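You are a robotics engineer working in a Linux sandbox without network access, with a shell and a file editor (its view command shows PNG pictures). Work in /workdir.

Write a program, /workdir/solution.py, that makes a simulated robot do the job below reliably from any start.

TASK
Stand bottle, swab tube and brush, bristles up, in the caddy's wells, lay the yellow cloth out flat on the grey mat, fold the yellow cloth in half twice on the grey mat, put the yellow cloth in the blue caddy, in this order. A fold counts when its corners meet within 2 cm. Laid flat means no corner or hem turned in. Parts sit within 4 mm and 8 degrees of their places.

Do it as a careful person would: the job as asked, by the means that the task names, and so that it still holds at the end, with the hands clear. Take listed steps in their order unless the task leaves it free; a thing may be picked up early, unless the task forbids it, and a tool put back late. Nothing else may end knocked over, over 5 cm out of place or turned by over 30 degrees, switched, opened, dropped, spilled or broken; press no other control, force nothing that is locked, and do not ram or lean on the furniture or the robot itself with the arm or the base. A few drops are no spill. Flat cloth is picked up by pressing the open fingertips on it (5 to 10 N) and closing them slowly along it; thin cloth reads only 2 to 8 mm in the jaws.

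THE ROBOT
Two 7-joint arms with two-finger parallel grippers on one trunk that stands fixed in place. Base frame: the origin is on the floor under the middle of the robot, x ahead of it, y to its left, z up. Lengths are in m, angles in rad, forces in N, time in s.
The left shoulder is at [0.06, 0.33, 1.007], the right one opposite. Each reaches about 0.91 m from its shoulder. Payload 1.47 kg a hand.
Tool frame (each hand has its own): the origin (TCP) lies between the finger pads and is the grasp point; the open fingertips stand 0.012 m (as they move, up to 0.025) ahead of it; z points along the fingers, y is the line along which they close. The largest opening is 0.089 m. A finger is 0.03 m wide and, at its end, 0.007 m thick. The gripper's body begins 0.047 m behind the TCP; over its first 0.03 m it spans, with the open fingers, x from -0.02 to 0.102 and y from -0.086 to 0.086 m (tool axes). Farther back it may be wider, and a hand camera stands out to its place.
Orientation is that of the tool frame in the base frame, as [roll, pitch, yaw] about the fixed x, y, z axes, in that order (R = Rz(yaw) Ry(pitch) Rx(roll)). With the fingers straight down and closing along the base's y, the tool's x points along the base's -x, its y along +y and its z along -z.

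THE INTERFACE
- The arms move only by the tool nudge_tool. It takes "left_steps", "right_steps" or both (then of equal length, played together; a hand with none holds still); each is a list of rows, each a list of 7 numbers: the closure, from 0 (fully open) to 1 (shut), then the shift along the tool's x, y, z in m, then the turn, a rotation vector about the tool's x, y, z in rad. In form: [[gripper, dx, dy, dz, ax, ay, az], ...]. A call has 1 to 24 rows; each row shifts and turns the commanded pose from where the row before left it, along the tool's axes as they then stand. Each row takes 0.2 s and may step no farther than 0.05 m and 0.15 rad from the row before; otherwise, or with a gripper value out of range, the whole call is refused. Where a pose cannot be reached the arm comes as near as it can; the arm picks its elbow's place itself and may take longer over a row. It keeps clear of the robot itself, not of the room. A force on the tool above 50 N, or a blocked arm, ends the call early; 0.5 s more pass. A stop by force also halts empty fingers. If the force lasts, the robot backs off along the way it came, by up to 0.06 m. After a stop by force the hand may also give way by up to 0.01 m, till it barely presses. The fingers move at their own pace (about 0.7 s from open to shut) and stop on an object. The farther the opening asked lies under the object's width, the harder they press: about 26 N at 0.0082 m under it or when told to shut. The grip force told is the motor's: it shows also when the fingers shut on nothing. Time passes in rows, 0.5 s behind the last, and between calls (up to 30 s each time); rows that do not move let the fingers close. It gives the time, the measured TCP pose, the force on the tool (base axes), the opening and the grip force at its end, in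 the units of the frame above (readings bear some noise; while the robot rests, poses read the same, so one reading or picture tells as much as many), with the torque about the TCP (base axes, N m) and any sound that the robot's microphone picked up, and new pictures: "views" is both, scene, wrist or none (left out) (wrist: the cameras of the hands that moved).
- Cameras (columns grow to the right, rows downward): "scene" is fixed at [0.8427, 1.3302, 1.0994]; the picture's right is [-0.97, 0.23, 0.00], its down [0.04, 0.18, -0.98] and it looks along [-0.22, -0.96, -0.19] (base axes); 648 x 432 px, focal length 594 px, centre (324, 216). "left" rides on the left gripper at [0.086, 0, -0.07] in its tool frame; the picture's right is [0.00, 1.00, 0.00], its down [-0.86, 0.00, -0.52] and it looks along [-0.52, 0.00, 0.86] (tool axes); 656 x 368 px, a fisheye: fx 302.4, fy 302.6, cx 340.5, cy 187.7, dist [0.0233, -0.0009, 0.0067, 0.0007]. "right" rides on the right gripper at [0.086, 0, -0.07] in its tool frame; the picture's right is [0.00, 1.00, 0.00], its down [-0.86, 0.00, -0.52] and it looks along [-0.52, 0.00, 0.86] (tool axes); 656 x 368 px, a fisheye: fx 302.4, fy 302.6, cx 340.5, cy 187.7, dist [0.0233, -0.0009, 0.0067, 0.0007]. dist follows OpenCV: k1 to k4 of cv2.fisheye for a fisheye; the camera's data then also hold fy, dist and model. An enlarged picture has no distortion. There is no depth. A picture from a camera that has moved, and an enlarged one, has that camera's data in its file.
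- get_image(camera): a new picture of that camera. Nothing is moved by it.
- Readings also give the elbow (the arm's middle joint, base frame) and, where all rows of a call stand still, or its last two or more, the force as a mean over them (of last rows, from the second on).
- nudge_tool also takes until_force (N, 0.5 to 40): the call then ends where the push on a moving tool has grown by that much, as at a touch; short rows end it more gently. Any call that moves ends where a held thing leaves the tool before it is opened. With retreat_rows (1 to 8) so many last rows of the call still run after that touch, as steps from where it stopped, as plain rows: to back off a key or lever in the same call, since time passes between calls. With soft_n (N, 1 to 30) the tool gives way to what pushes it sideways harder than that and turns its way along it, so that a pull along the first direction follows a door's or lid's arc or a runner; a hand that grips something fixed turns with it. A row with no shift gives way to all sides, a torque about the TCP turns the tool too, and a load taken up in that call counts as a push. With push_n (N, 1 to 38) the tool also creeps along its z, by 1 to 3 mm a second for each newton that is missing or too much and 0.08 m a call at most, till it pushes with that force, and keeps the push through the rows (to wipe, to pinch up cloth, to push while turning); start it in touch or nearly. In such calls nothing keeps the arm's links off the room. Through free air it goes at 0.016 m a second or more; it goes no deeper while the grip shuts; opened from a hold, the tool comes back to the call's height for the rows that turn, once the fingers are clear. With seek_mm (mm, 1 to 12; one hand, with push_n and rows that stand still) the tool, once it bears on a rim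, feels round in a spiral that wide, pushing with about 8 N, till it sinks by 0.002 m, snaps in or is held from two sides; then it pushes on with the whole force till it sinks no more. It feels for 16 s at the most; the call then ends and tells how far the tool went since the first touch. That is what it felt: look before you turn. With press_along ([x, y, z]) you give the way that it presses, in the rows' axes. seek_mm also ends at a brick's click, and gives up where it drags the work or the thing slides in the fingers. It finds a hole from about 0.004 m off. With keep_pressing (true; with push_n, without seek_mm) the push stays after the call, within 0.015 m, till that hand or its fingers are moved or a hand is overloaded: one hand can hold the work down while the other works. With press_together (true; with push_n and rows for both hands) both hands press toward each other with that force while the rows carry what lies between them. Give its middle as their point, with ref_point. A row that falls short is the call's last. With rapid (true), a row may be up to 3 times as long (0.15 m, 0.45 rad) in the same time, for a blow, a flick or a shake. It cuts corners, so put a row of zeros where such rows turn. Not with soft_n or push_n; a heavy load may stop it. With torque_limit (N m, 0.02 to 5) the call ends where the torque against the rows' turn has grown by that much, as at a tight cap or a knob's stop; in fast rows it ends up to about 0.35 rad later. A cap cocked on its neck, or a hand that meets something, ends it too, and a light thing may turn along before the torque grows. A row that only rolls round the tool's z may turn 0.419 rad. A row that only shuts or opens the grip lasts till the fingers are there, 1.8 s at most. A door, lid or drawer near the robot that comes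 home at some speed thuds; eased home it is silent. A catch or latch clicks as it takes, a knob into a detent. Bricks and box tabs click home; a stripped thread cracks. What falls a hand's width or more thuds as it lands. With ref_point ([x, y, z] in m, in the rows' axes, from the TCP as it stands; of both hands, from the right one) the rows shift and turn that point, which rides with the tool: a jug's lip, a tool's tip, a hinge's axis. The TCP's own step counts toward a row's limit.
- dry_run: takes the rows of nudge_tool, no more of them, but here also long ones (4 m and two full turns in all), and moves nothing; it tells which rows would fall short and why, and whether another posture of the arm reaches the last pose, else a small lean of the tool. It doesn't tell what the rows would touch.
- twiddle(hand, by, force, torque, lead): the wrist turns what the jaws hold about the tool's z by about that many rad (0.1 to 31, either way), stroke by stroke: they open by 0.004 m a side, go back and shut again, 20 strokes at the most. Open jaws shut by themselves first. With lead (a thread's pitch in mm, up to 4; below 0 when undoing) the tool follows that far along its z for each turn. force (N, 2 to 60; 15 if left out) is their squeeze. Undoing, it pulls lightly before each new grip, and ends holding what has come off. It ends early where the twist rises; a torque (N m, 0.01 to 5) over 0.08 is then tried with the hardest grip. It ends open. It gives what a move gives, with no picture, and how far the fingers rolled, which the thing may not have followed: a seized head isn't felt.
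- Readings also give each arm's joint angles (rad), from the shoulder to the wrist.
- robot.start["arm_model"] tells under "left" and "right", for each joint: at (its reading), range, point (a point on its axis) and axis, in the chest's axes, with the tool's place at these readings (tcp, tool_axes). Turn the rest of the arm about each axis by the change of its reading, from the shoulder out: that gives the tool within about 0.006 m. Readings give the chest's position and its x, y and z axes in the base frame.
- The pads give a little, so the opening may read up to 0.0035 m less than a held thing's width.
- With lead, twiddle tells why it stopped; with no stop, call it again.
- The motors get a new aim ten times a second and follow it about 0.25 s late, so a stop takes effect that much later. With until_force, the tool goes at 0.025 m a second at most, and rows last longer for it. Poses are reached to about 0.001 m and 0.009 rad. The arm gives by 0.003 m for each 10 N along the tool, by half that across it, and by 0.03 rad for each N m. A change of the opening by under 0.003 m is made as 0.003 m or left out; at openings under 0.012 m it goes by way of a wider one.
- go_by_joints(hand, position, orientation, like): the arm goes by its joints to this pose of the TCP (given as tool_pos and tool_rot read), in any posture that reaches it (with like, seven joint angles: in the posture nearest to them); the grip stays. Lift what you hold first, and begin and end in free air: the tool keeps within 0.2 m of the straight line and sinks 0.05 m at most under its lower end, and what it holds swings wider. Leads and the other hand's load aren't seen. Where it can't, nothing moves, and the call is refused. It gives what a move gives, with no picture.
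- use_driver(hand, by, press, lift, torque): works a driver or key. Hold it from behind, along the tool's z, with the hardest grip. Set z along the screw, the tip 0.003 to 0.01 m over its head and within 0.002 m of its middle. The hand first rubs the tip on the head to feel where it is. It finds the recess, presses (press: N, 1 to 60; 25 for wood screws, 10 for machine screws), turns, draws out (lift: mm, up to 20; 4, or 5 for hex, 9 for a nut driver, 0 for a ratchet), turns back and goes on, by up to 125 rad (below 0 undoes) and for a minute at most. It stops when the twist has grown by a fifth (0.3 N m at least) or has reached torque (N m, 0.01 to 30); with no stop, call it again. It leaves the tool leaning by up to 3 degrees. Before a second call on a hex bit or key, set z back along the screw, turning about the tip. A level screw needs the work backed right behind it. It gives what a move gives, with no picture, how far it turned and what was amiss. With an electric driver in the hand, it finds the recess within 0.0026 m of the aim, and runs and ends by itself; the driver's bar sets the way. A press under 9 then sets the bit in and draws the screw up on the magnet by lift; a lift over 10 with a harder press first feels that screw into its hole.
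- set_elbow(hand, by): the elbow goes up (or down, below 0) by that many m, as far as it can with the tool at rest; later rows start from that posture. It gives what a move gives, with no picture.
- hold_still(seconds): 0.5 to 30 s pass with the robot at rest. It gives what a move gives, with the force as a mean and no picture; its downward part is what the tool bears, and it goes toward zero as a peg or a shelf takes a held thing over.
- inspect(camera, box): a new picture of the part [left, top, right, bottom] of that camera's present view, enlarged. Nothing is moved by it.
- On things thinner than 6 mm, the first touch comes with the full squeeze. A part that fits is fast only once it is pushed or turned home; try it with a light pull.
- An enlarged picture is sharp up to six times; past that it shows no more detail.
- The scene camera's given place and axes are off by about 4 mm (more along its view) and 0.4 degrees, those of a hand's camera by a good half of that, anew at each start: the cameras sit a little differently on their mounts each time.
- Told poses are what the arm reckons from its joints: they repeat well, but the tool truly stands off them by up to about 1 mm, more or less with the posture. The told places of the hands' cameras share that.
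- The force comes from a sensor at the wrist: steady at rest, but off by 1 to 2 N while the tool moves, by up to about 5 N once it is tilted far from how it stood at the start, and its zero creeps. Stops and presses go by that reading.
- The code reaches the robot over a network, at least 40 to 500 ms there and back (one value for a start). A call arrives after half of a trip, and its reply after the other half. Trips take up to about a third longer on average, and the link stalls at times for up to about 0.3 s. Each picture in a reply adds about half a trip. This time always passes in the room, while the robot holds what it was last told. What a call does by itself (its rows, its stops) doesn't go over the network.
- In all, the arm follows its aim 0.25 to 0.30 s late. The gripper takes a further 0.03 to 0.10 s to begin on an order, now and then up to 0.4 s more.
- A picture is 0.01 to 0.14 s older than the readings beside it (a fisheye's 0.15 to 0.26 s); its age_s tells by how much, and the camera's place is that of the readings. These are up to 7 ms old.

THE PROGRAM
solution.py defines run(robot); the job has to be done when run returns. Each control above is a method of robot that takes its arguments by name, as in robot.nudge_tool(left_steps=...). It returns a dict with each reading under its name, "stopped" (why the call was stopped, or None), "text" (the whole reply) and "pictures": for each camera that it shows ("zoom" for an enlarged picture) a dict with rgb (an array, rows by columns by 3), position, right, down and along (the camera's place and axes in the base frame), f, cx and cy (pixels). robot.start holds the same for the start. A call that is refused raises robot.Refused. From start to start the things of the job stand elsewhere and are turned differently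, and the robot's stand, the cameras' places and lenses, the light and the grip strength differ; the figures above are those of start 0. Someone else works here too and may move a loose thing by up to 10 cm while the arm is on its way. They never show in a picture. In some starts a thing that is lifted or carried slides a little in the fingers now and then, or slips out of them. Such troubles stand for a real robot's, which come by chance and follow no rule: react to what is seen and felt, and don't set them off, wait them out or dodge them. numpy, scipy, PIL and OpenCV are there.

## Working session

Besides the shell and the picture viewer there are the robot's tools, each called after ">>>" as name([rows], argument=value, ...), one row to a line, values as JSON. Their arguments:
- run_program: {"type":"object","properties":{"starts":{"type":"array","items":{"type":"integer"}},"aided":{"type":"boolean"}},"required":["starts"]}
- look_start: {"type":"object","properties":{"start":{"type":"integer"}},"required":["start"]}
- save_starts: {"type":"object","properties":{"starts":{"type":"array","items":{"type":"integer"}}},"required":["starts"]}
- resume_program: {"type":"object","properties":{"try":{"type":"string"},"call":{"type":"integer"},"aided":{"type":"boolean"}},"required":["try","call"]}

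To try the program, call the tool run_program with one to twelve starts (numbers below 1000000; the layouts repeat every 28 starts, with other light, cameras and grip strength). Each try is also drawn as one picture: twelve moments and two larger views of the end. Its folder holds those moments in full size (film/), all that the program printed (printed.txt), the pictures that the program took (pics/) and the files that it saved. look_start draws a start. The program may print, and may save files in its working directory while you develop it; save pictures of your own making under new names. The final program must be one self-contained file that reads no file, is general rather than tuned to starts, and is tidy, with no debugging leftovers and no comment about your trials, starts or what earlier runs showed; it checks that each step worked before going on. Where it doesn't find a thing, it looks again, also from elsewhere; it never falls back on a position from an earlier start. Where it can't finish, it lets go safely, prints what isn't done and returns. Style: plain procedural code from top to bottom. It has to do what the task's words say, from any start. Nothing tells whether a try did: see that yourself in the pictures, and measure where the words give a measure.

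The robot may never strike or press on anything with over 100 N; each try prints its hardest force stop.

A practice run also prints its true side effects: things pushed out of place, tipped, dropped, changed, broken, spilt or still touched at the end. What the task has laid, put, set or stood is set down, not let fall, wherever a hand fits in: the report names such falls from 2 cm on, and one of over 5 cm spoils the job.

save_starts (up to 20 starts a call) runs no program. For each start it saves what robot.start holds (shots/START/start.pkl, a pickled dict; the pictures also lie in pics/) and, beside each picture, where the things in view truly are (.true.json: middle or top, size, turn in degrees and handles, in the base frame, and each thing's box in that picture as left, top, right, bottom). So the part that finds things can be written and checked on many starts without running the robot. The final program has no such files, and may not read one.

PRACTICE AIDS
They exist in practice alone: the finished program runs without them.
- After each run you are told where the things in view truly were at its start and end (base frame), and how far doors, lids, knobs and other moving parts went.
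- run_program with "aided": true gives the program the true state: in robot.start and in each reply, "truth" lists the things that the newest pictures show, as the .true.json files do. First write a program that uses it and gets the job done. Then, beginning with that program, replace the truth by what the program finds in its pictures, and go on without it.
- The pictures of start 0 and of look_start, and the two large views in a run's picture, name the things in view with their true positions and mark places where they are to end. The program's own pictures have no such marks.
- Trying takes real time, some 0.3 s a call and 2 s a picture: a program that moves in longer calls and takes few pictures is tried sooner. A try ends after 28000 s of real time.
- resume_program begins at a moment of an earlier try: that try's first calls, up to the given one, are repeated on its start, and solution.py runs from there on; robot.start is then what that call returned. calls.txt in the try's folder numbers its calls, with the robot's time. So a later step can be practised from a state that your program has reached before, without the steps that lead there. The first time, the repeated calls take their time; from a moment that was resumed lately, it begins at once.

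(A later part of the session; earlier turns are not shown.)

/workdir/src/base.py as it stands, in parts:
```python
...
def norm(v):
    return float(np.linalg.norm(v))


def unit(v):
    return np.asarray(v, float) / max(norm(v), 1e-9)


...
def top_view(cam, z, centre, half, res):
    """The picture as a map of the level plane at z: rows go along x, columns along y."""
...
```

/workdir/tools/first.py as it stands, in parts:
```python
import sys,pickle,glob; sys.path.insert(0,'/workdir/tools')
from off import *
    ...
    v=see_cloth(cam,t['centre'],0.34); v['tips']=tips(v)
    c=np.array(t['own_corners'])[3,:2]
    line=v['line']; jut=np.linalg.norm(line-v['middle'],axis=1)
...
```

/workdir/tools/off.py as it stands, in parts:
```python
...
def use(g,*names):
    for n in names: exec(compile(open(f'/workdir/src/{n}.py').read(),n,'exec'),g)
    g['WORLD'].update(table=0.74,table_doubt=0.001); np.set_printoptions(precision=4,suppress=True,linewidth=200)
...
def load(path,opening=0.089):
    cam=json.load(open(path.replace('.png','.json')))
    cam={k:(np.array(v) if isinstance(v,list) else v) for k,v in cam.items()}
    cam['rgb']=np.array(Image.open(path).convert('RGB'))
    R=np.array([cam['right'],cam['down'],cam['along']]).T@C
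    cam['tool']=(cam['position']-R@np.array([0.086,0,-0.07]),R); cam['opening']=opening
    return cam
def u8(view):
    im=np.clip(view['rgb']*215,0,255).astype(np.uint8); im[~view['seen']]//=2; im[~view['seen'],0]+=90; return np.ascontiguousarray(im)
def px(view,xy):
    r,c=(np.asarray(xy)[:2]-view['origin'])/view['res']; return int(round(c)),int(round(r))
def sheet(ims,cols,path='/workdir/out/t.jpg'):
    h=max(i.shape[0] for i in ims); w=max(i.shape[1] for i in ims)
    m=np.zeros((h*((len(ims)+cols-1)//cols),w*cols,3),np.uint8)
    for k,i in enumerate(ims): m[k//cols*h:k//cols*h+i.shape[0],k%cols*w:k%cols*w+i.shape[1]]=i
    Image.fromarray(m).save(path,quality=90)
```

View /workdir/out/t.jpg

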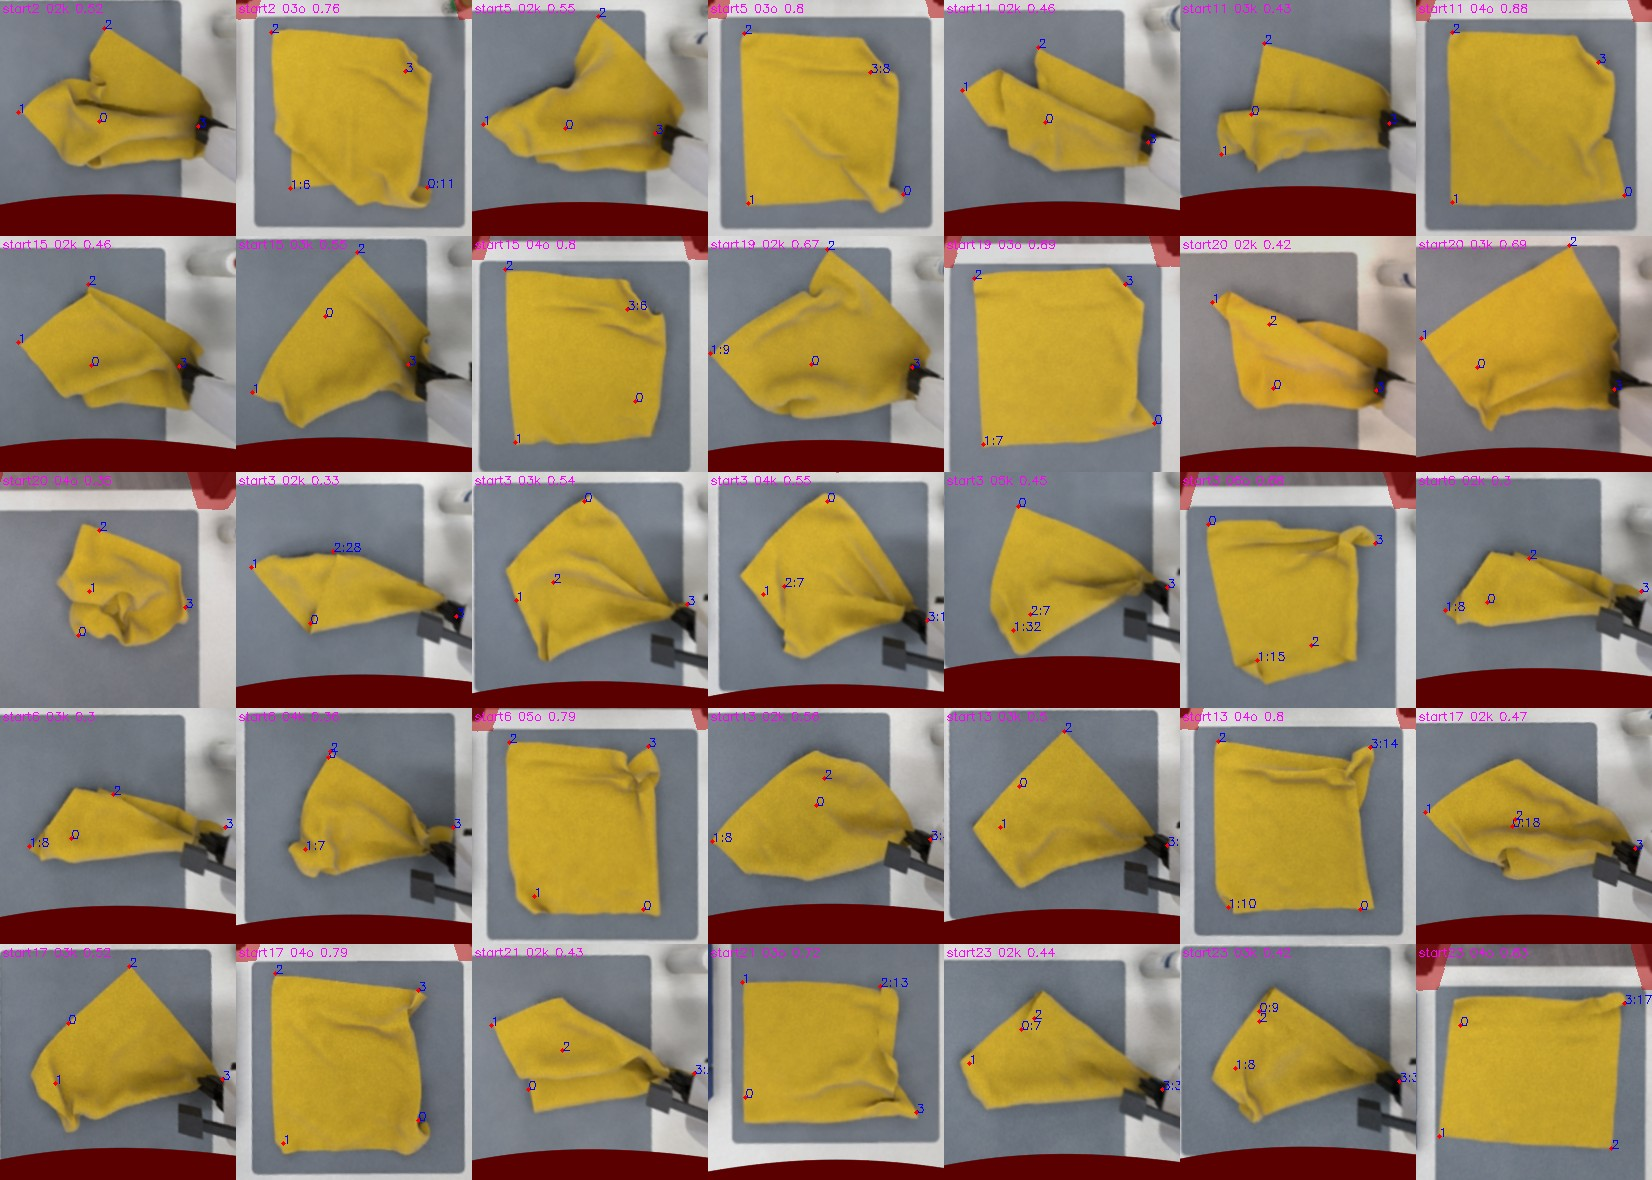

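```bash
cd /workdir; cat > tools/corner.py <<'E'
import sys,pickle; sys.path.insert(0,'/workdir/tools')
from off import *
use(globals(),'base','bench')
k=int(sys.argv[1]); cols=int(sys.argv[2]); ims=[]
for f in sys.argv[3:]:
    cam,t,hands=pickle.load(open(f,'rb'))[:3]
    c=np.array(t['own_corners']); mid=np.array(t['centre'])
    v=top_view(cam,0.745,c[k,:2]+0.015*unit(mid[:2]-c[k,:2]),0.05,0.0004); im=u8(v)
    im=np.clip((im.astype(float)-60)*1.5,0,255).astype(np.uint8)
    cv2.circle(im,px(v,c[k]),2,(255,0,0),-1)
    ideal=c[(k+1)%4]+c[(k-1)%4]-c[(k+2)%4]
    cv2.putText(im,f.split('/')[-2][4:]+' '+f.split('snap_')[-1][:-4]+f" z{(c[k,2]-.74)*1000:.0f} d{1000*(0.4214-norm(c[k,:2]-c[(k+2)%4,:2])):.0f}",(2,12),0,0.4,(255,0,255),1); ims.append(im)
sheet(ims,cols)
E
python3 tools/corner.py 3 6 $(for s in 071_start15 071_start21 059_start3 071_start16 071_start14 071_start12; do ls runs/$s/snap_0[3-6]o.pkl; done); for s in 071_start15 071_start21 059_start3 071_start16; do sed -n '/done brush/,$p' runs/$s/log.txt | grep -E "strokes" | head -4 | sed -E 's/array//g; s/  */ /g'; echo; done
```

```text
 strokes [([-3., -7.]), ([ 8., -5.]), ([4., 1.]), ([-9., 36.])]
 strokes [([-0., 2.]), ([ 4., -6.]), ([5., 1.]), ([-17., 1.])]
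 strokes [([ 13., -10.]), ([ 18., -12.]), ([16., -8.]), ([-2., -9.])]
 strokes [([-2., 1.]), ([ 1., -4.]), ([4., 1.]), ([-19., 1.])]

 strokes [([-13., -6.]), ([ 1., -1.]), ([3., 1.]), ([ 1., 47.])]
 strokes [([-2., 1.]), ([ 4., -1.]), ([4., 1.]), ([ 8., 43.])]
 strokes [([-1., -0.]), ([ 4., -0.]), ([4., 1.]), ([ 6., 42.])]
 strokes [([0., 0.]), ([5., 0.]), ([4., 1.]), ([ 5., 43.])]

 strokes [([-4., -2.]), ([ 3., -0.]), ([2., 5.]), ([-46., 5.])]
 strokes [([11., -9.]), ([ 21., -31.]), ([ 45., -26.]), ([25., 18.])]
 strokes [([-3., -3.]), ([ 1., -5.]), ([ 4., -2.]), ([-3., 8.])]

 strokes [([ -2., -10.]), ([ 5., -8.]), ([ 4., -1.]), ([-8., 33.])]
 strokes [([1., 1.]), ([ 7., -7.]), ([ 3., -0.]), ([-8., 1.])]
 strokes [([ 1., -0.]), ([ 3., -3.]), ([1., 1.]), ([-8., 1.])]
```

View /workdir/out/t.jpg

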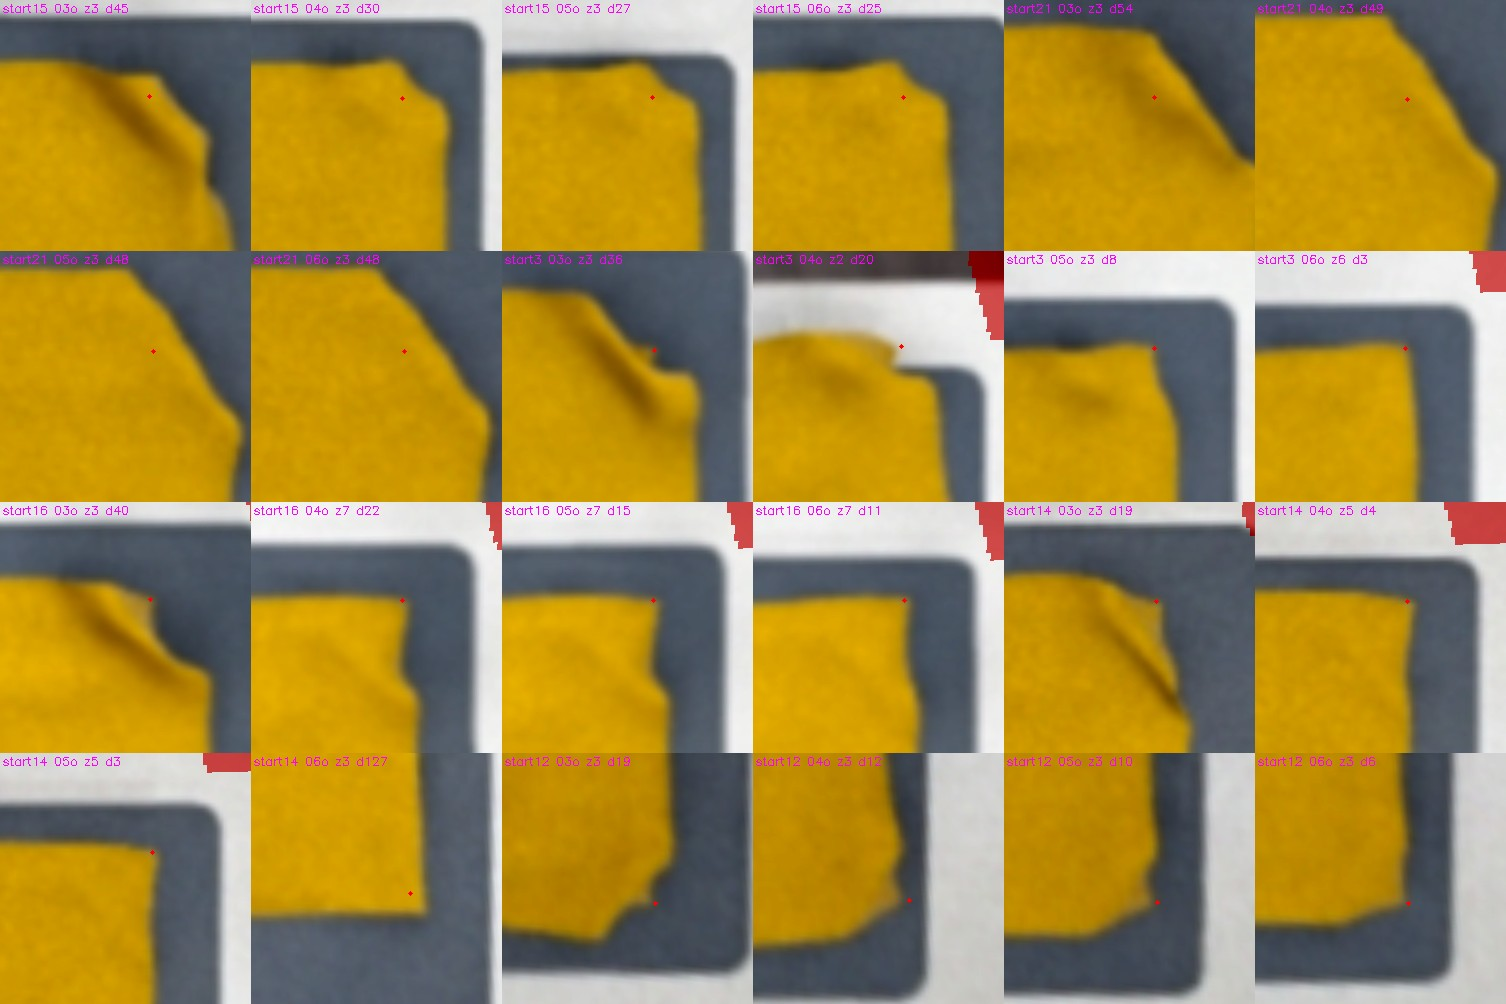

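```bash
cd /workdir; ls; ls src tools; wc -l src/*.py; cat src/cloth_move.py
```

```text
out
pics
runs
shots
solution.py
src
start0
tools
src:
base.py
bench.py
c1.py
c10.py
c11.py
c12.py
c13.py
c14.py
c15.py
c16.py
c17.py
c18.py
c19.py
c2.py
c20.py
c21.py
c22.py
c23.py
c24.py
c25.py
c26.py
c27.py
c28.py
c3.py
c4.py
c5.py
c6.py
c7.py
c8.py
c9.py
cdev.py
cloth_move.py
cloth_see.py
d1.py
dev.py
e1.py
e2.py
e3.py
e4.py
e5.py
e6.py
e7.py
e8.py
items.py
main.py
old_cloth_move.py
old_cloth_move10.py
old_cloth_move11.py
old_cloth_move2.py
old_cloth_move3.py
old_cloth_move4.py
old_cloth_move5.py
old_cloth_move6.py
old_cloth_move7.py
old_cloth_move8.py
old_cloth_move9.py
old_cloth_see11.py

tools:
badc.py
blunt.py
build.py
c4.py
cl.sh
corn.py
corner.py
f2.sh
f3.py
f4.py
finger.py
first.py
geo.py
h2.py
h3.py
h4.py
h5.py
hang.py
kin.py
kites.py
l.sh
last.sh
lg.sh
mont.py
off.py
packets.py
seq.sh
snaps.py
summ.py
sv.py
svs.py
t1.py
tipdata.py
tips2.py
zoomc.py
   330 src/base.py
   186 src/bench.py
    44 src/c1.py
    48 src/c10.py
    29 src/c11.py
    47 src/c12.py
    32 src/c13.py
    41 src/c14.py
    40 src/c15.py
    51 src/c16.py
    17 src/c17.py
    26 src/c18.py
    21 src/c19.py
    42 src/c2.py
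    21 src/c20.py
    20 src/c21.py
    14 src/c22.py
    25 src/c23.py
    21 src/c24.py
    17 src/c25.py
    11 src/c26.py
    24 src/c27.py
    29 src/c28.py
    23 src/c3.py
    21 src/c4.py
    23 src/c5.py
    33 src/c6.py
    18 src/c7.py
    19 src/c8.py
    16 src/c9.py
    57 src/cdev.py
   521 src/cloth_move.py
   160 src/cloth_see.py
    11 src/d1.py
    34 src/dev.py
    26 src/e1.py
    24 src/e2.py
    16 src/e3.py
    17 src/e4.py
    12 src/e5.py
     9 src/e6.py
    24 src/e7.py
    13 src/e8.py
   471 src/items.py
    37 src/main.py
   130 src/old_cloth_move.py
   574 src/old_cloth_move10.py
   577 src/old_cloth_move11.py
   397 src/old_cloth_move2.py
   413 src/old_cloth_move3.py
   432 src/old_cloth_move4.py
   434 src/old_cloth_move5.py
   480 src/old_cloth_move6.py
   534 src/old_cloth_move7.py
   510 src/old_cloth_move8.py
   539 src/old_cloth_move9.py
   183 src/old_cloth_see11.py
  7924 total
# ---------------------------------------------------------------- taking hold of the cloth

OFF = 0.005  # how far beyond the cloth's edge the outer finger comes down
DEPTH = 0.033  # how far inside that edge the inner finger does


def holds_cloth(hand):
    return GRIP[hand] == 1 and width(hand) > 0.0005


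def fingertips(hand):
    p, R = pose(hand)
    return p + tip_ahead(width(hand)) * R[:, 2]


def heading_of(hand):
    return outward(hand, pose(hand)[0]) + twist(hand, *pose(hand))


def touch_pose(hand, xy, heading, opening, roll=np.eye(3), least=0.0):
    """The least leaning tool pose that has the fingertips on the bench about xy and the hand clear, or None."""
    for tilt in np.arange(least, least + 0.8, 0.025) * np.sign(np.cos(heading - outward(hand, xy))):
        R = roll @ lean(heading, tilt)
        touch = tip_ahead(opening) * R[:, 2] - np.clip(0.08 * tilt, -0.012, 0.012) * R[:, 0]
        p = vec(xy - touch[:2], WORLD["table"] + 0.002 + tip_drop(R, opening))
        if spare_reach(hand, p + 0.05 * UP, R) > 0.005:
            free = abs(twist(hand, p, R)) < 2.7 and xy[0] > WORLD["edge"] + 0.02 and clearance(p, R, opening, obstacles(None)) > 0.004
            return (p, R) if free else None
    return None


def step_roll(edge, gap):
    """The roll that keeps the outer finger on the mat while the inner one, so far from it, stands on an edge's layers."""
    return rotv(edge.get("thick", 0) / (max(gap, 0.016) + 0.007) * np.cross(vec(edge["inward"], 0), UP))


def pinch_pose(hand, edge, side, depth=DEPTH):
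    """The pose for pinching an edge or corner along its inward line, the camera on the given side of that line."""
    xy, heading = edge["at"] + (depth - OFF) / 2 * edge["inward"], bearing(edge["inward"]) + side * np.pi / 2
    return touch_pose(hand, xy, heading, depth + OFF, step_roll(edge, depth + OFF), edge.get("tilt", 0.0))


def glide(by, to, rows, **options):
    """Shift hands, hand -> vector, while their closure goes to a value."""
    steps = {h: [[g, *(by[h] @ pose(h)[1] / rows), 0, 0, 0] for g in np.linspace(GRIP[h], to, rows + 1)[1:]] for h in by}
    GRIP.update(dict.fromkeys(by, to))
    return play(steps, **options)


def touch_down(hand, p, R):
    """Come down from just above a pose till the fingertips bear on the bench."""
    move({hand: [(vec(p[:2], pose(hand)[0][2]), R), (p + 0.02 * UP, R)]}, step=0.015)
    go(hand, p - 0.008 * UP, R, step=0.005, until_force=3)


def lift(hands):
    move({h: [(within_reach(h, pose(h)[0] + 0.06 * UP, pose(h)[1]), pose(h)[1])] for h in hands}, step=0.015)


def hover(hand, p, R):
    """Go over a pose with open fingers and look at the cloth from there."""
    if not holds_cloth(other(hand)):
        make_room(hand, p)
    GRIP[hand] = 0.0
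    low = norm(pose(hand)[0] - p) < 0.08
    travel(hand, p + 0.05 * UP, R, over=0.05 if low else 0.17, rest=2)
    return see_cloth(picture(hand), p, 0.12, 0.0006)


def nip(grips, edge, opening):
    """Press the fingertips down about an edge, hand -> pose, and push it toward the inner fingers, which stay where they are."""
    gaps, rows = np.linspace(opening, 0, int(opening / 0.0045) + 1), {}
    for hand, (p, R) in grips.items():
        unrolled = step_roll(edge, opening).T @ R
        inner = [step_roll(edge, gap) @ (vec(gap / 2 * edge["inward"], 0) + tip_ahead(opening) * unrolled[:, 2]) for gap in gaps]
        poses = [(p + inner[0] - finger, step_roll(edge, gap) @ unrolled) for gap, finger in zip(gaps, inner)]
        rows[hand] = [[closure(gap), *((p1 - p0) @ R0), *Rot.from_matrix(R0.T @ R1).as_rotvec()] for gap, (p0, R0), (p1, R1) in zip(gaps[1:], poses, poses[1:])]
        GRIP[hand] = closure(opening)
        touch_down(hand, p, R)
    press = {"push_n": 7, "press_along": unit(sum(-UP @ R for _, R in grips.values())).tolist()}
    jaws(list(grips), closure(opening), rows=2, **press)
    for hand in grips: show('pressed', hand); print('    moment', NOW[hand + '_moment'], 'tipz', round(fingertips(hand)[2], 4))  # DEV
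    GRIP.update(dict.fromkeys(grips, 1.0))
    play(rows, **press)
    for hand in grips: show('nipped', hand); print('    moment', NOW[hand + '_moment'], 'tipz', round(fingertips(hand)[2], 4))  # DEV


def pinch(hand, edge, side, depths):
    """Pinch up the cloth at an edge or corner, deeper at each try; returns the depth that held, or None."""
    for depth in depths:
        grip = pinch_pose(hand, edge, side, depth)
        view = grip and hover(hand, *grip)
        if view is None:
            return None
        if "doubt" in edge:
            tip = tip_near(tips(view), edge, 0.02)
            seen = view["line"][np.argmin(np.linalg.norm(view["line"] - edge["at"], axis=1))] if tip is None else tip["at"]
        else:
            line = edge["at"] + np.outer(np.arange(-0.03, 0.03, 0.0005), edge["inward"])
            inside = sample(view, view["mask"], line) > 0.5
            seen = edge["at"] if inside.all() else line[np.argmax(inside)]
        print('   hover', hand, edge["at"], seen - edge["at"], round(np.arccos(min(1,-grip[1][2, 2])), 2))  # DEV
        edge, moved = dict(edge, at=seen), norm(seen - edge["at"])
        grip = pinch_pose(hand, edge, side, depth)
        if grip is None or moved > 0.02:
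            return None
        nip({hand: grip}, edge, depth + OFF)
        shift(hand, 0.008 * UP, rest=1)
        print('   pinched', hand, depth, width(hand))  # DEV
        if width(hand) > 0.0015:
            return depth
        release([hand])
    return None


def release(hands, aside=0.018):
    """Open the hands, each gliding outward so that its inner finger does not push the cloth, and lift them."""
    ways = {h: unit(pose(h)[1][:2, 1]) for h in hands}
    glide({h: vec(aside * way * np.sign(way @ (pose(h)[0][:2] - on_mat(0, 0))), 0) for h, way in ways.items()}, closure(0.036), 4)
    lift(hands)


def tip_pose(xy, height, R):
    """The tool pose that has the lowest corner of the shut fingertips so high over the mat at xy."""
    return vec(xy - tip_ahead(0) * R[:2, 2], WORLD["table"] + 0.002 + height + tip_drop(R, 0)), R


def hold_pose(hand, xy, height, heading, tilt=0.0, roll=np.eye(3)):
    """Likewise, for a tool that leans toward heading by tilt, is rolled so, and leans from the shoulder as much as the arm needs."""
    axis = vec(toward(outward(hand, xy) - np.pi / 2), 0)
    for angle in np.arange(0, 1.3, 0.03):
        p, R = tip_pose(xy, height, roll @ rotv(angle * axis) @ lean(heading, tilt))
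        if spare_reach(hand, p, R) > 0.02:
            break
    return within_reach(hand, p, R), R


def draw(steps, step=0.022, rest=0):
    """Move hands that hold the cloth through steps, each hand -> pose; False if one lost it or did not arrive."""
    hands = list(steps[0])
    move({h: [s[h] for s in steps] for h in hands}, step=step, turn=0.12, rest=rest)
    if not all(holds_cloth(h) and norm(pose(h)[0] - steps[-1][h][0]) < 0.015 for h in hands): show('DRAW FAILED'); print('   ', [(NOW[h + "_joint angles"], steps[-1][h][0]) for h in hands], NOW['text'][:400])  # DEV
    return all(holds_cloth(h) and norm(pose(h)[0] - steps[-1][h][0]) < 0.015 for h in hands)


def put_down():
    """Let go of whatever the hands still hold, after drawing it down on to the mat if it hangs."""
    shut, hands = [h for h in HANDS if GRIP[h] == 1], [h for h in HANDS if holds_cloth(h)]
    if any(fingertips(h)[2] > WORLD["table"] + 0.045 for h in hands):
        height = min(fingertips(h)[2] for h in hands) - WORLD["table"]
        spots = ((0.09, max(height, 0.12), 0.5), (0.09, 0.015, 0))
        if len(hands) == 1:
            shut, GRIP[other(hands[0])] = hands, 0.0
            park(other(hands[0]))
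            spots = ((-0.06, max(height, 0.25), 0.5), (0.04, 0.1, 0.2), (0.14, 0.015, 0))
        draw([{h: hold_pose(h, on_mat(-0.04, SIGN[h] * y if h == "left" or len(hands) == 2 else y), z, share * heading_of(h)) for h in hands} for y, z, share in spots])
        WORLD["cloth"] = on_mat(0, 0)
    if shut:
        release(shut)


# ---------------------------------------------------------------- laying the cloth out

def gather(hand, xy, heading, opening):
    """Press the open fingertips on the cloth about xy and close them, which raises a ridge between them; False if none is held."""
    grip = touch_pose(hand, xy, heading, opening)
    view = grip and hover(hand, *grip)
    if view is None or sample(view, view["mask"], [xy])[0] < 0.5:
        return False
    GRIP[hand] = closure(opening)
    touch_down(hand, *grip)
    jaws(hand, GRIP[hand], rows=2, push_n=6)
    jaws(hand, 1.0, rows=10, push_n=6)
    shift(hand, 0.012 * UP, rest=1)
    print('   gathered', hand, xy, 'w', width(hand), near_corner(fingertips(hand)[:2]))  # DEV
    return holds_cloth(hand)


def trail():
    """Hang the cloth from the left hand and draw it out over the mat, so that its hems run straight from the hand."""
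    start, way, first = fingertips("left")[:2], toward(1.35), on_mat(-0.06, -0.175)
    spots = [(start + 0.3 * (on_mat(0, 0) - start), 0.28), (on_mat(-0.06, 0), 0.44), (first, 0.44)]
    spots += [(first + run * way, height) for run, height in ((0.02, 0.375), (0.14, 0.235), (0.27, 0.11), (0.40, 0.025), (0.39, 0.016))]
    headings = np.full(len(spots), bearing(way) - np.pi / 2 - VAR['radial'])
    headings[0] = (headings[0] + heading_of("left")) / 2
    WORLD["cloth"] = on_mat(0, 0)
    return draw([{"left": hold_pose("left", xy, height, heading)} for (xy, height), heading in zip(spots, headings)], 0.025)


def abreast(xy, height, span, turn, headings):
    """Poses of both hands, span apart across the direction turn about xy, or as much nearer to the robot as the arms need."""
    poses = {h: hold_pose(h, xy + SIGN[h] * span / 2 * toward(turn + np.pi / 2), height, headings[h]) for h in HANDS}
    return poses if min(spare_reach(h, *poses[h]) for h in HANDS) > 0.018 else abreast(xy - vec(0.004, 0), height, span, turn, headings)


def hoist(xy, height, turn, headings):
    """Lift the cloth by both hands till they stand abreast with some slack between them; returns their span, or None."""
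    middle, across = (fingertips("left") + fingertips("right"))[:2] / 2, (fingertips("left") - fingertips("right"))[:2]
    askew, twists = wrap(bearing(across) - turn - np.pi / 2), {h: heading_of(h) - headings[h] for h in HANDS}
    WORLD["cloth"] = on_mat(0, 0)
    steps = [abreast(middle + t * (xy - middle), 0.04 + t * (height - 0.04), norm(across) - 0.002 - 0.012 * np.sqrt(t), turn + (1 - t) * askew,
                     {h: headings[h] + (1 - t) * twists[h] for h in HANDS}) for t in np.linspace(0.1, 1, 6)]
    return norm(across) - 0.014 if draw(steps, rest=3) else None


def lay_out(away):
    """Hang the cloth taut from both hands and lay it on the mat, the held hem ending on the near side or, with away, the far side."""
    ahead, turn, hang = 1 if away else -1, WORLD["mat"][2], on_mat(-0.04, -0.01)
    headings = {h: turn - ahead * SIGN[h] * np.pi / 4 for h in HANDS}
    headings["left"] -= VAR['radial'] * VAR['gathered']  # DEV

    def pull():
        return (NOW["right_ft_force"][1] - NOW["left_ft_force"][1]) / 2

    WORLD["held_away"] = away
    span = hoist(hang, 0.35, turn, headings)
    if span is None:
        return
    slack = pull()
    while pull() - slack < 1.2 and span < SIDE - 0.044:
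        span += 0.006
        if not draw([abreast(hang, 0.35, span, turn, headings)], rest=3):
            return
    print(f'   span {span:.3f} pull {pull() - slack:.2f}')  # DEV
    span -= 0.004 if pull() - slack > 1.2 else 0.001
    inset = np.clip(SIDE - 0.052 - span, 0, 0.04)  # how much farther inside its corner the left hand holds
    end, aside = ahead * (SIDE / 2 - 0.023 - inset / 2) - 0.006, np.clip(2 * (span - 0.255), 0, 0.07) - 0.004 - inset / 2
    way = ((0.29, 0.32, 0), (0.29, 0.275, 0), (0.245, 0.23, 0), (0.16, 0.145, 0), (0.07, 0.065, 0), (-0.006, 0.028, 0), (0, 0.018, 0.002))
    draw([abreast(on_mat(end - ahead * back, aside), height, span - loose, turn + ahead * inset / span, headings) for back, height, loose in way], 0.02)
    cl('laid')  # DEV


def open_out(view, reach):
    """Take the trailed cloth's far edge, so far from the left hand, and lay the cloth down drawn away from the robot.

    That uncovers the near one of the hems that run from the left hand. False if the left hand no longer holds the cloth.
    """
    held, turn = fingertips("left")[:2], WORLD["mat"][2] + 0.3
    arm = max(view["line"] - held, key=lambda arm: arm[0] - 10 * abs(norm(arm) - reach))
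    heading = bearing(arm) + np.pi / 2
    if gather("right", held + arm - 0.016 * toward(heading), heading, 0.05):
        headings, end = {"left": turn - 0.3 - VAR['radial'], "right": turn}, on_mat(0.07, 0.055)
        span = hoist(end - 0.2 * toward(turn), 0.34, turn, headings)
        way = ((0.26, 0.3), (0.22, 0.24), (0.15, 0.15), (0.07, 0.07), (0, 0.018))
        if span is None or not draw([abreast(end - back * toward(turn), height, span, turn, headings) for back, height in way], 0.02):
< truncated lines 408-414 >
...r(view):
    """The tip that passes for the other end of a hem whose one end the left hand holds, or None."""
    held, found = fingertips("left")[:2], []
    for tip in tips(view):
        arm = held - tip["at"]
        angle = wrap(bearing(tip["inward"]) - bearing(arm))
        print('    kite', tip["at"], round(norm(arm), 3), round(angle, 2), round(float(tip["doubt"]), 1), near_corner(tip["at"]))  # DEV
        if (0.18 < norm(arm) < 0.29 and 0.33 < abs(angle) < 1.05 and angle * cross(arm, view["middle"] - tip["at"]) > 0
                and tip["doubt"] < SURE and pinch_pose("right", tip, -1)):
            found.append(dict(tip, away=angle > 0))
    return min(found, key=lambda tip: tip["doubt"], default=None)


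def spread_by_one(view):
    """Draw the cloth out by its likeliest corner till a second corner shows, and lay it by these two."""
    corner, inward = likely_corner(view)
    park("right")
    VAR['gathered'] = 1  # DEV
    if gather("left", corner + 0.036 * inward, bearing(inward) + np.pi / 2 - VAR['radial'], 0.046) and trail():
        for reach in (0.23, 0.19, 0.25, None):
            GRIP["right"], held = 0.0, fingertips("left")[:2]
            travel("right", *view_pose("right", np.maximum(held - vec(0.166, 0.27), [WORLD["edge"], -1]), 0.42, 0.1), rest=2)
            view = see_cloth(picture("right"), held - vec(0.026, 0.21), 0.3)
            snap('k')  # DEV
            second = view and next_corner(view)
            if second and pinch("right", second, -1, (DEPTH, 0.04, 0.052)):
                return lay_out(second["away"])
            if not (view and reach and open_out(view, reach)):
                return


def one_hem(view, a, b):
    """Whether two tips pass for the ends of one hem: both look like corners, and the outline runs straight between them."""
    line = np.roll(view["line"], -a["index"], 0)
    bulge = min(gap_to_segment(part, a["at"], b["at"]).max() for part in np.split(line, [(b["index"] - a["index"]) % len(line) or 1]))
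    return 0.255 < norm(a["at"] - b["at"]) < SIDE + 0.014 and a["doubt"] + b["doubt"] < 2 * SURE and bulge < 0.02


def spread_by_two(view):
    """Lay the cloth anew by the two ends of a hem, if possible not the one held last; False if there is no such pair."""
    print('  tips', [(t["at"], round(float(t["doubt"]), 1), near_corner(t["at"])) for t in view["tips"] if t["doubt"] < 5])  # DEV
    pairs = []
    for a, b in product(view["tips"], repeat=2):
        across = a["at"] - b["at"]
        turns = [cross(unit(across), t["inward"]) for t in (a, b)]
        if unit(across)[1] > 0.45 and turns[0] * turns[1] > 0 and one_hem(view, a, b) and pinch_pose("left", a, 1) and pinch_pose("right", b, -1):
            away = bool(turns[0] > 0)
            pairs.append((a["doubt"] + b["doubt"] - 60 * norm(across) + 3 * (away == WORLD.get("held_away", True)), a, b, away))
    if pairs:
        _, a, b, away = min(pairs, key=lambda pair: pair[0])
        print('  pair', a["at"], b["at"], round(a["doubt"], 1), round(b["doubt"], 1), away); VAR['gathered'] = 0  # DEV
        if pinch("right", b, -1, (DEPTH, 0.04, 0.052)) and pinch("left", a, 1, (DEPTH, 0.04, 0.052)):
            lay_out(away)
    return bool(pairs)


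def smooth(square, corners):
    """Press on the tips at both ends of a hem and slide them to the corners of a square on the mat; False if they are too far off."""
    if None in corners:
        return False
    mat = WORLD["mat"]
    turn = np.clip(square[2] - mat[2], -0.05, 0.05)
    room = (MAT - SIDE * (np.cos(turn) + abs(np.sin(turn)))) / 2 - 0.012
    middle = np.clip((square[:2] - mat[:2]) @ toward(mat[2] + vec(0, np.pi / 2)), -room, room)
    goals = corners_of(vec(on_mat(*middle), mat[2] + turn))
    moves = [goal["at"] - tip["at"] for tip, goal in zip(corners, goals)]
    print('  strokes', [np.round(m * 1000) for m in moves])  # DEV
    hem = min(({"right": 0, "left": 3}, {"right": 1, "left": 2}), key=lambda hem: sum(moves[k] @ goals[k]["inward"] - norm(moves[k]) / 2 for k in hem.values()))
    grips = {}
    for hand, k in hem.items():
        ends = [c[k]["at"] + 0.002 * goals[k]["inward"] for c in (corners, goals)]
        far = max(ends, key=lambda xy: norm(xy - SHOULDER[hand][:2]))
        grip = touch_pose(hand, far, bearing(goals[k]["inward"]) + SIGN[hand] * np.pi / 2, 0.003)
        if grip is None or norm(moves[k]) > 0.06:
            return False
        grips[hand] = (grip[0] + vec(ends[0] - far, 0), grip[1])
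    for hand, (p, R) in grips.items():
        GRIP[hand] = closure(0.003)
        travel(hand, p + 0.03 * UP, R)
        touch_down(hand, p, R)
    move({h: [(pose(h)[0] + vec(moves[k], 0), pose(h)[1])] for h, k in hem.items()}, step=0.005, push_n=4)
    lift(HANDS)
    return True


def pat(hand, xy, way, height):
    """Sweep a curled edge outward along way, at a height over the mat, and press it flat at xy."""
    grip = next(filter(None, (touch_pose(hand, xy, bearing(way) + side * np.pi / 2, 0.003) for side in np.sign(cross(way, xy - SHOULDER[hand][:2])) * vec(1, -1))), None)
    if grip is not None:
        p, R = grip
        make_room(hand, p)
        GRIP[hand] = closure(0.003)
        travel(hand, p + vec(-0.045 * way, 0.04), R, over=0.07 if norm(pose(hand)[0] - p) < 0.15 else 0.17)
        move({hand: [(p + vec(-0.04 * way, height), R), (p + vec(-0.015 * way, height), R), (p + (height + 0.003) * UP, R)]}, step=0.006)
        go(hand, p - 0.004 * UP, R, step=0.004, until_force=4)
        lift([hand])


def blunt_corners(view, square):
    """The corners of a cloth that lies open whose tips are turned in, each as the middle of its fold and the way outward."""
    found = []
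    for corner in corners_of(square) if view["area"] > 0.8 * SIDE ** 2 else []:
        depth = view["line"] @ corner["inward"]
        fold = view["line"][depth < depth.min() + 0.006]
        if 0.027 < np.ptp(cross(fold, corner["inward"])) < 0.09:
            found.append((fold.mean(0), -corner["inward"]))
    return found


# ---------------------------------------------------------------- folding the cloth and putting it away

def fold_lengthwise(square):
    """Pinch up the cloth's middle line with both hands, let the halves hang together and lay them down; False if it was lost."""
    opening, turn, ahead = 0.04, square[2], toward(WORLD["mat"][2])
    hems = {h: square[:2] + SIGN[h] * SIDE / 2 * toward(turn + np.pi / 2) for h in ("right", "left")}
    grips = {h: touch_pose(h, hems[h] + 0.02 * unit(square[:2] - hems[h]), turn - SIGN[h] * np.pi / 2, opening) for h in hems}
    for hand, grip in grips.items():
        view = grip and hover(hand, *grip)
        if view is None or np.linalg.norm(view["line"] - hems[hand], axis=1).min() > 0.012:
            return False
    for hand, (p, R) in grips.items():
        GRIP[hand] = closure(opening)
        touch_down(hand, p, R)
    jaws(HANDS, closure(opening), rows=2, push_n=7)
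    jaws(HANDS, 1.0, rows=9, push_n=7)
    show('ridge')  # DEV
    middle = (fingertips("left") + fingertips("right"))[:2] / 2
    half, drop = norm(fingertips("left") - fingertips("right")) / 2 - 0.001, (SIDE - opening) / 2

    def both(xy, height, turn=WORLD["mat"][2], roll=0.0):
        rolled = rotv(roll * np.cross(vec(ahead, 0), UP))
        return {h: hold_pose(h, xy + SIGN[h] * half * toward(turn + np.pi / 2), height, turn - SIGN[h] * np.pi / 2, 0, rolled) for h in HANDS}

    end = on_mat(-0.15 + opening / 2, 0)
    way = ((drop + 0.01, drop + 0.025, 0), (drop + 0.01, drop, 0), (0.09, 0.085, 0.1), (0.04, 0.04, 0.2), (0, 0.012, 0.3))
    if not (draw([both(middle, 0.012, turn)]) and draw([both(middle, 0.08, turn), both(middle, drop + 0.025)])
            and draw([both(end + back * ahead, height, roll=roll) for back, height, roll in way])):
        return False
    release(HANDS, 0.012)
    WORLD["cloth"] = end + 0.06 * ahead
    return True


def lower_and_release():
    """Give up a fold: bring both hands straight down to the mat and open them."""
    move({h: [(pose(h)[0] - max(fingertips(h)[2] - WORLD["table"] - 0.03, 0) * UP, pose(h)[1])] for h in HANDS}, step=0.02)
    release(HANDS)


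def fold_across(view, depth):
    """Fold the right end of the once folded cloth on to its left end, a hand at each corner; False if it was not carried over."""
    middle, ahead, left, size = folded_box(view)
    end = {"at": middle - (size[1] / 2 - 0.002) * left, "inward": left, "thick": 0.0021}
    line = view["line"] - middle
    hems = fit_line(line[(np.abs(line @ left) < size[1] / 2 - 0.025) & (line @ ahead > 0)])[1]
    way = unit(hems / (hems @ left) + 0.005 * ahead)
    # The near hand leans far forward, which keeps its body away from the other hand's.
    tilts, rolls = {"left": 0.0, "right": 1.0}, {"left": 0.8, "right": 0.4}
    places = {"left": size[0] / 2 - 0.034, "right": 0.018 - size[0] / 2}
    grips = {h: pinch_pose(h, dict(end, at=end["at"] + places[h] * ahead, tilt=tilts[h]), -1, depth) for h in HANDS}
    view = None not in grips.values() and hover("left", *grips["left"])
    if not view or np.linalg.norm(view["line"] - end["at"] - places["left"] * ahead, axis=1).min() > 0.008:
        return False
    p, R = grips["right"]
    GRIP["right"] = 0.0
    travel("right", p + vec(-0.09 * ahead, 0.04), R, over=0.12)
    go("right", p + 0.04 * UP, R, rest=1)
    done = norm(pose("right")[0] - p) < 0.045
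    if done:
        nip(grips, end, depth + OFF)
        starts, run = {h: fingertips(h)[:2] for h in HANDS}, SIDE - 0.083

        def both(t):
            """The hands turn over with the cloth, so that the pinched hem falls open outward."""
            along, height = run / 2 * (1 - np.cos(t) * (1 - 0.08 * np.sin(t))), 0.013 + 0.017 * t / np.pi + 0.095 * np.sin(t)
            turn = np.clip(t / 1.5 - 0.7, 0, 1) * vec(-ahead, 0)
            return {h: hold_pose(h, starts[h] + along * way, height, bearing(ahead), tilts[h], rotv(rolls[h] * turn)) for h in HANDS}

        done = draw([{h: (pose(h)[0] + 0.012 * UP, pose(h)[1]) for h in HANDS}], rest=2)
        cl('raised'); show('raised')  # DEV
        done = done and width("left") > 0.003 and draw([both(t) for t in np.linspace(0.25, np.pi, 12)], 0.02, rest=1)
        cl('down'); show('down')  # DEV
    if done:
        jaws(HANDS, closure(0.036), rows=4)
        move({h: [(within_reach(h, pose(h)[0] + vec(0.045 * left, 0.03), pose(h)[1]), pose(h)[1])] for h in HANDS}, step=0.012)
        lift(HANDS)
        cl('folded')  # DEV
        WORLD.update(cloth=middle + SIDE / 4 * left, diagonal=unit(ahead + left))
    elif GRIP["right"] == 1:
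        lower_and_release()
    shift("right", vec(-0.08 * ahead - 0.05 * left, 0.0))
    park("right")
    return done


def lies_in_tray(view):
    middle, ahead = tray()
    return np.abs((view["line"] - middle) @ toward(bearing(ahead) + vec(0, np.pi / 2))).max() < 0.104


def stow(view):
    """Take the folded cloth by the corner where its folds meet and draw it over the caddy's wall into the tray; False if it is out of reach."""
    middle, ahead, left, size = folded_box(view)
    out = max((a * size[0] / 2 * ahead + b * size[1] / 2 * left for a in (-1, 1) for b in (-1, 1)), key=lambda v: -v @ WORLD["diagonal"])
    corner, inward, opening = middle + out, -unit(out), 0.06
    park("left")
    find_wells_again()
    grip = touch_pose("right", corner + 0.014 * inward, bearing(inward), opening)
    if grip is None:
        return False
    view = hover("right", *grip)
    if view is None or abs(((view["line"] - corner) @ inward).min() - 0.004) > 0.012 or abs(cross(view["middle"] - corner, inward)) > 0.02:
        print('   moved?', view and (((view["line"] - corner) @ inward).min(), cross(view["middle"] - corner, inward)))  # DEV
        return True
    GRIP["right"] = closure(opening)
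    touch_down("right", *grip)
    jaws("right", GRIP["right"], rows=2, push_n=4)
    jaws("right", 1.0, rows=12, push_n=4)
    show('corner', 'right')  # DEV
    goal, ahead = tray()
    left = ahead[::-1] * [-1, 1]
    way = ((-0.035, 0.28, 0.03, 1.1), (-0.008, 0.2, 0.05, 1.25), (0.006, 0.14, 0.065, 1.25), (0.01, 0.07, 0.085, 1.2), (0, 0.01, 0.08, 0.9),
           (-0.04, -0.04, 0.045, 0.7), (-0.072, -0.072, 0.016, 0.7))
    way = [spot for spot in way[:-1] if spot[1] < (corner - goal) @ left] + [way[-1]]
    draw([{"right": hold_pose("right", goal + x * ahead + y * left, height, bearing(ahead) + turn)} for x, y, height, turn in way], 0.02, rest=1)
    cl('in tray')  # DEV
    WORLD.update(diagonal=toward(heading_of("right")), cloth=fingertips("right")[:2] + 0.09 * toward(heading_of("right")))
    if fingertips("right")[2] < WORLD["table"] + 0.045:
        jaws("right", closure(0.03), rows=4)
        lift(["right"])
    return True


def put_cloth_away():
    """Look at the cloth and take the next step that its state calls for, till it lies folded in the tray."""
    WORLD.update(cloth=WORLD["heap"][:, :2].mean(0) if len(WORLD["heap"]) else on_mat(0, 0), heap=np.zeros((0, 4)))
    folds, strokes, patted, stale, misses = 0, 0, False, 0, 0
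    for _ in range(90):
        view = find_cloth()
        snap('o'); print(f'LOOK folds {folds} area {view["area"] / SIDE ** 2:.3f} t={NOW["time"]:.0f}')  # DEV
        square, share = fit_square(view), view["area"] / SIDE ** 2
        corners, blunt = [tip_near(view["tips"], corner, 0.07) for corner in corners_of(square)], blunt_corners(view, square)
        packed = folds == 2 and lies_folded(view, 2)
        if packed and lies_in_tray(view):
            return
        if packed and not patted:
            middle, ahead, left, size = folded_box(view)
            pat("left", middle + (size[0] / 2 - 0.017) * ahead + (size[1] / 2 - 0.009) * left, left, 0.015)
            cl('patted'); more_pats(middle, ahead, left, size)  # DEV
            patted = True
        elif packed:
            folds = 2 if stow(view) else 3
        elif folds == 1 and misses < 3 and lies_folded(view, 1) and margin_on_mat(view["line"]) > 0:
            folds += fold_across(view, 0.044 + 0.003 * misses)
            misses += 1
        elif lies_flat(view, corners):
            folds, strokes, patted, stale, misses = int(fold_lengthwise(square)), 0, False, 0, 0
        elif share > 0.91 and strokes < 4 and smooth(square, corners):
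            strokes += 1
        elif blunt and not patted and share > 0.95 and stale > 1:
            for xy, way in blunt:
                print('  sweep', xy, way)  # DEV
                pat("left" if xy[1] > square[1] or xy[0] > square[0] else "right", xy + 0.008 * way, way, 0.004)
            strokes, patted = min(strokes, 2), True
        else:
            if folds or not spread_by_two(view):
                spread_by_one(view)
            folds, strokes, patted, stale = 0, 0, False, stale + 1
        put_down()
    raise Trouble("the yellow cloth did not come to lie folded in the caddy")
```

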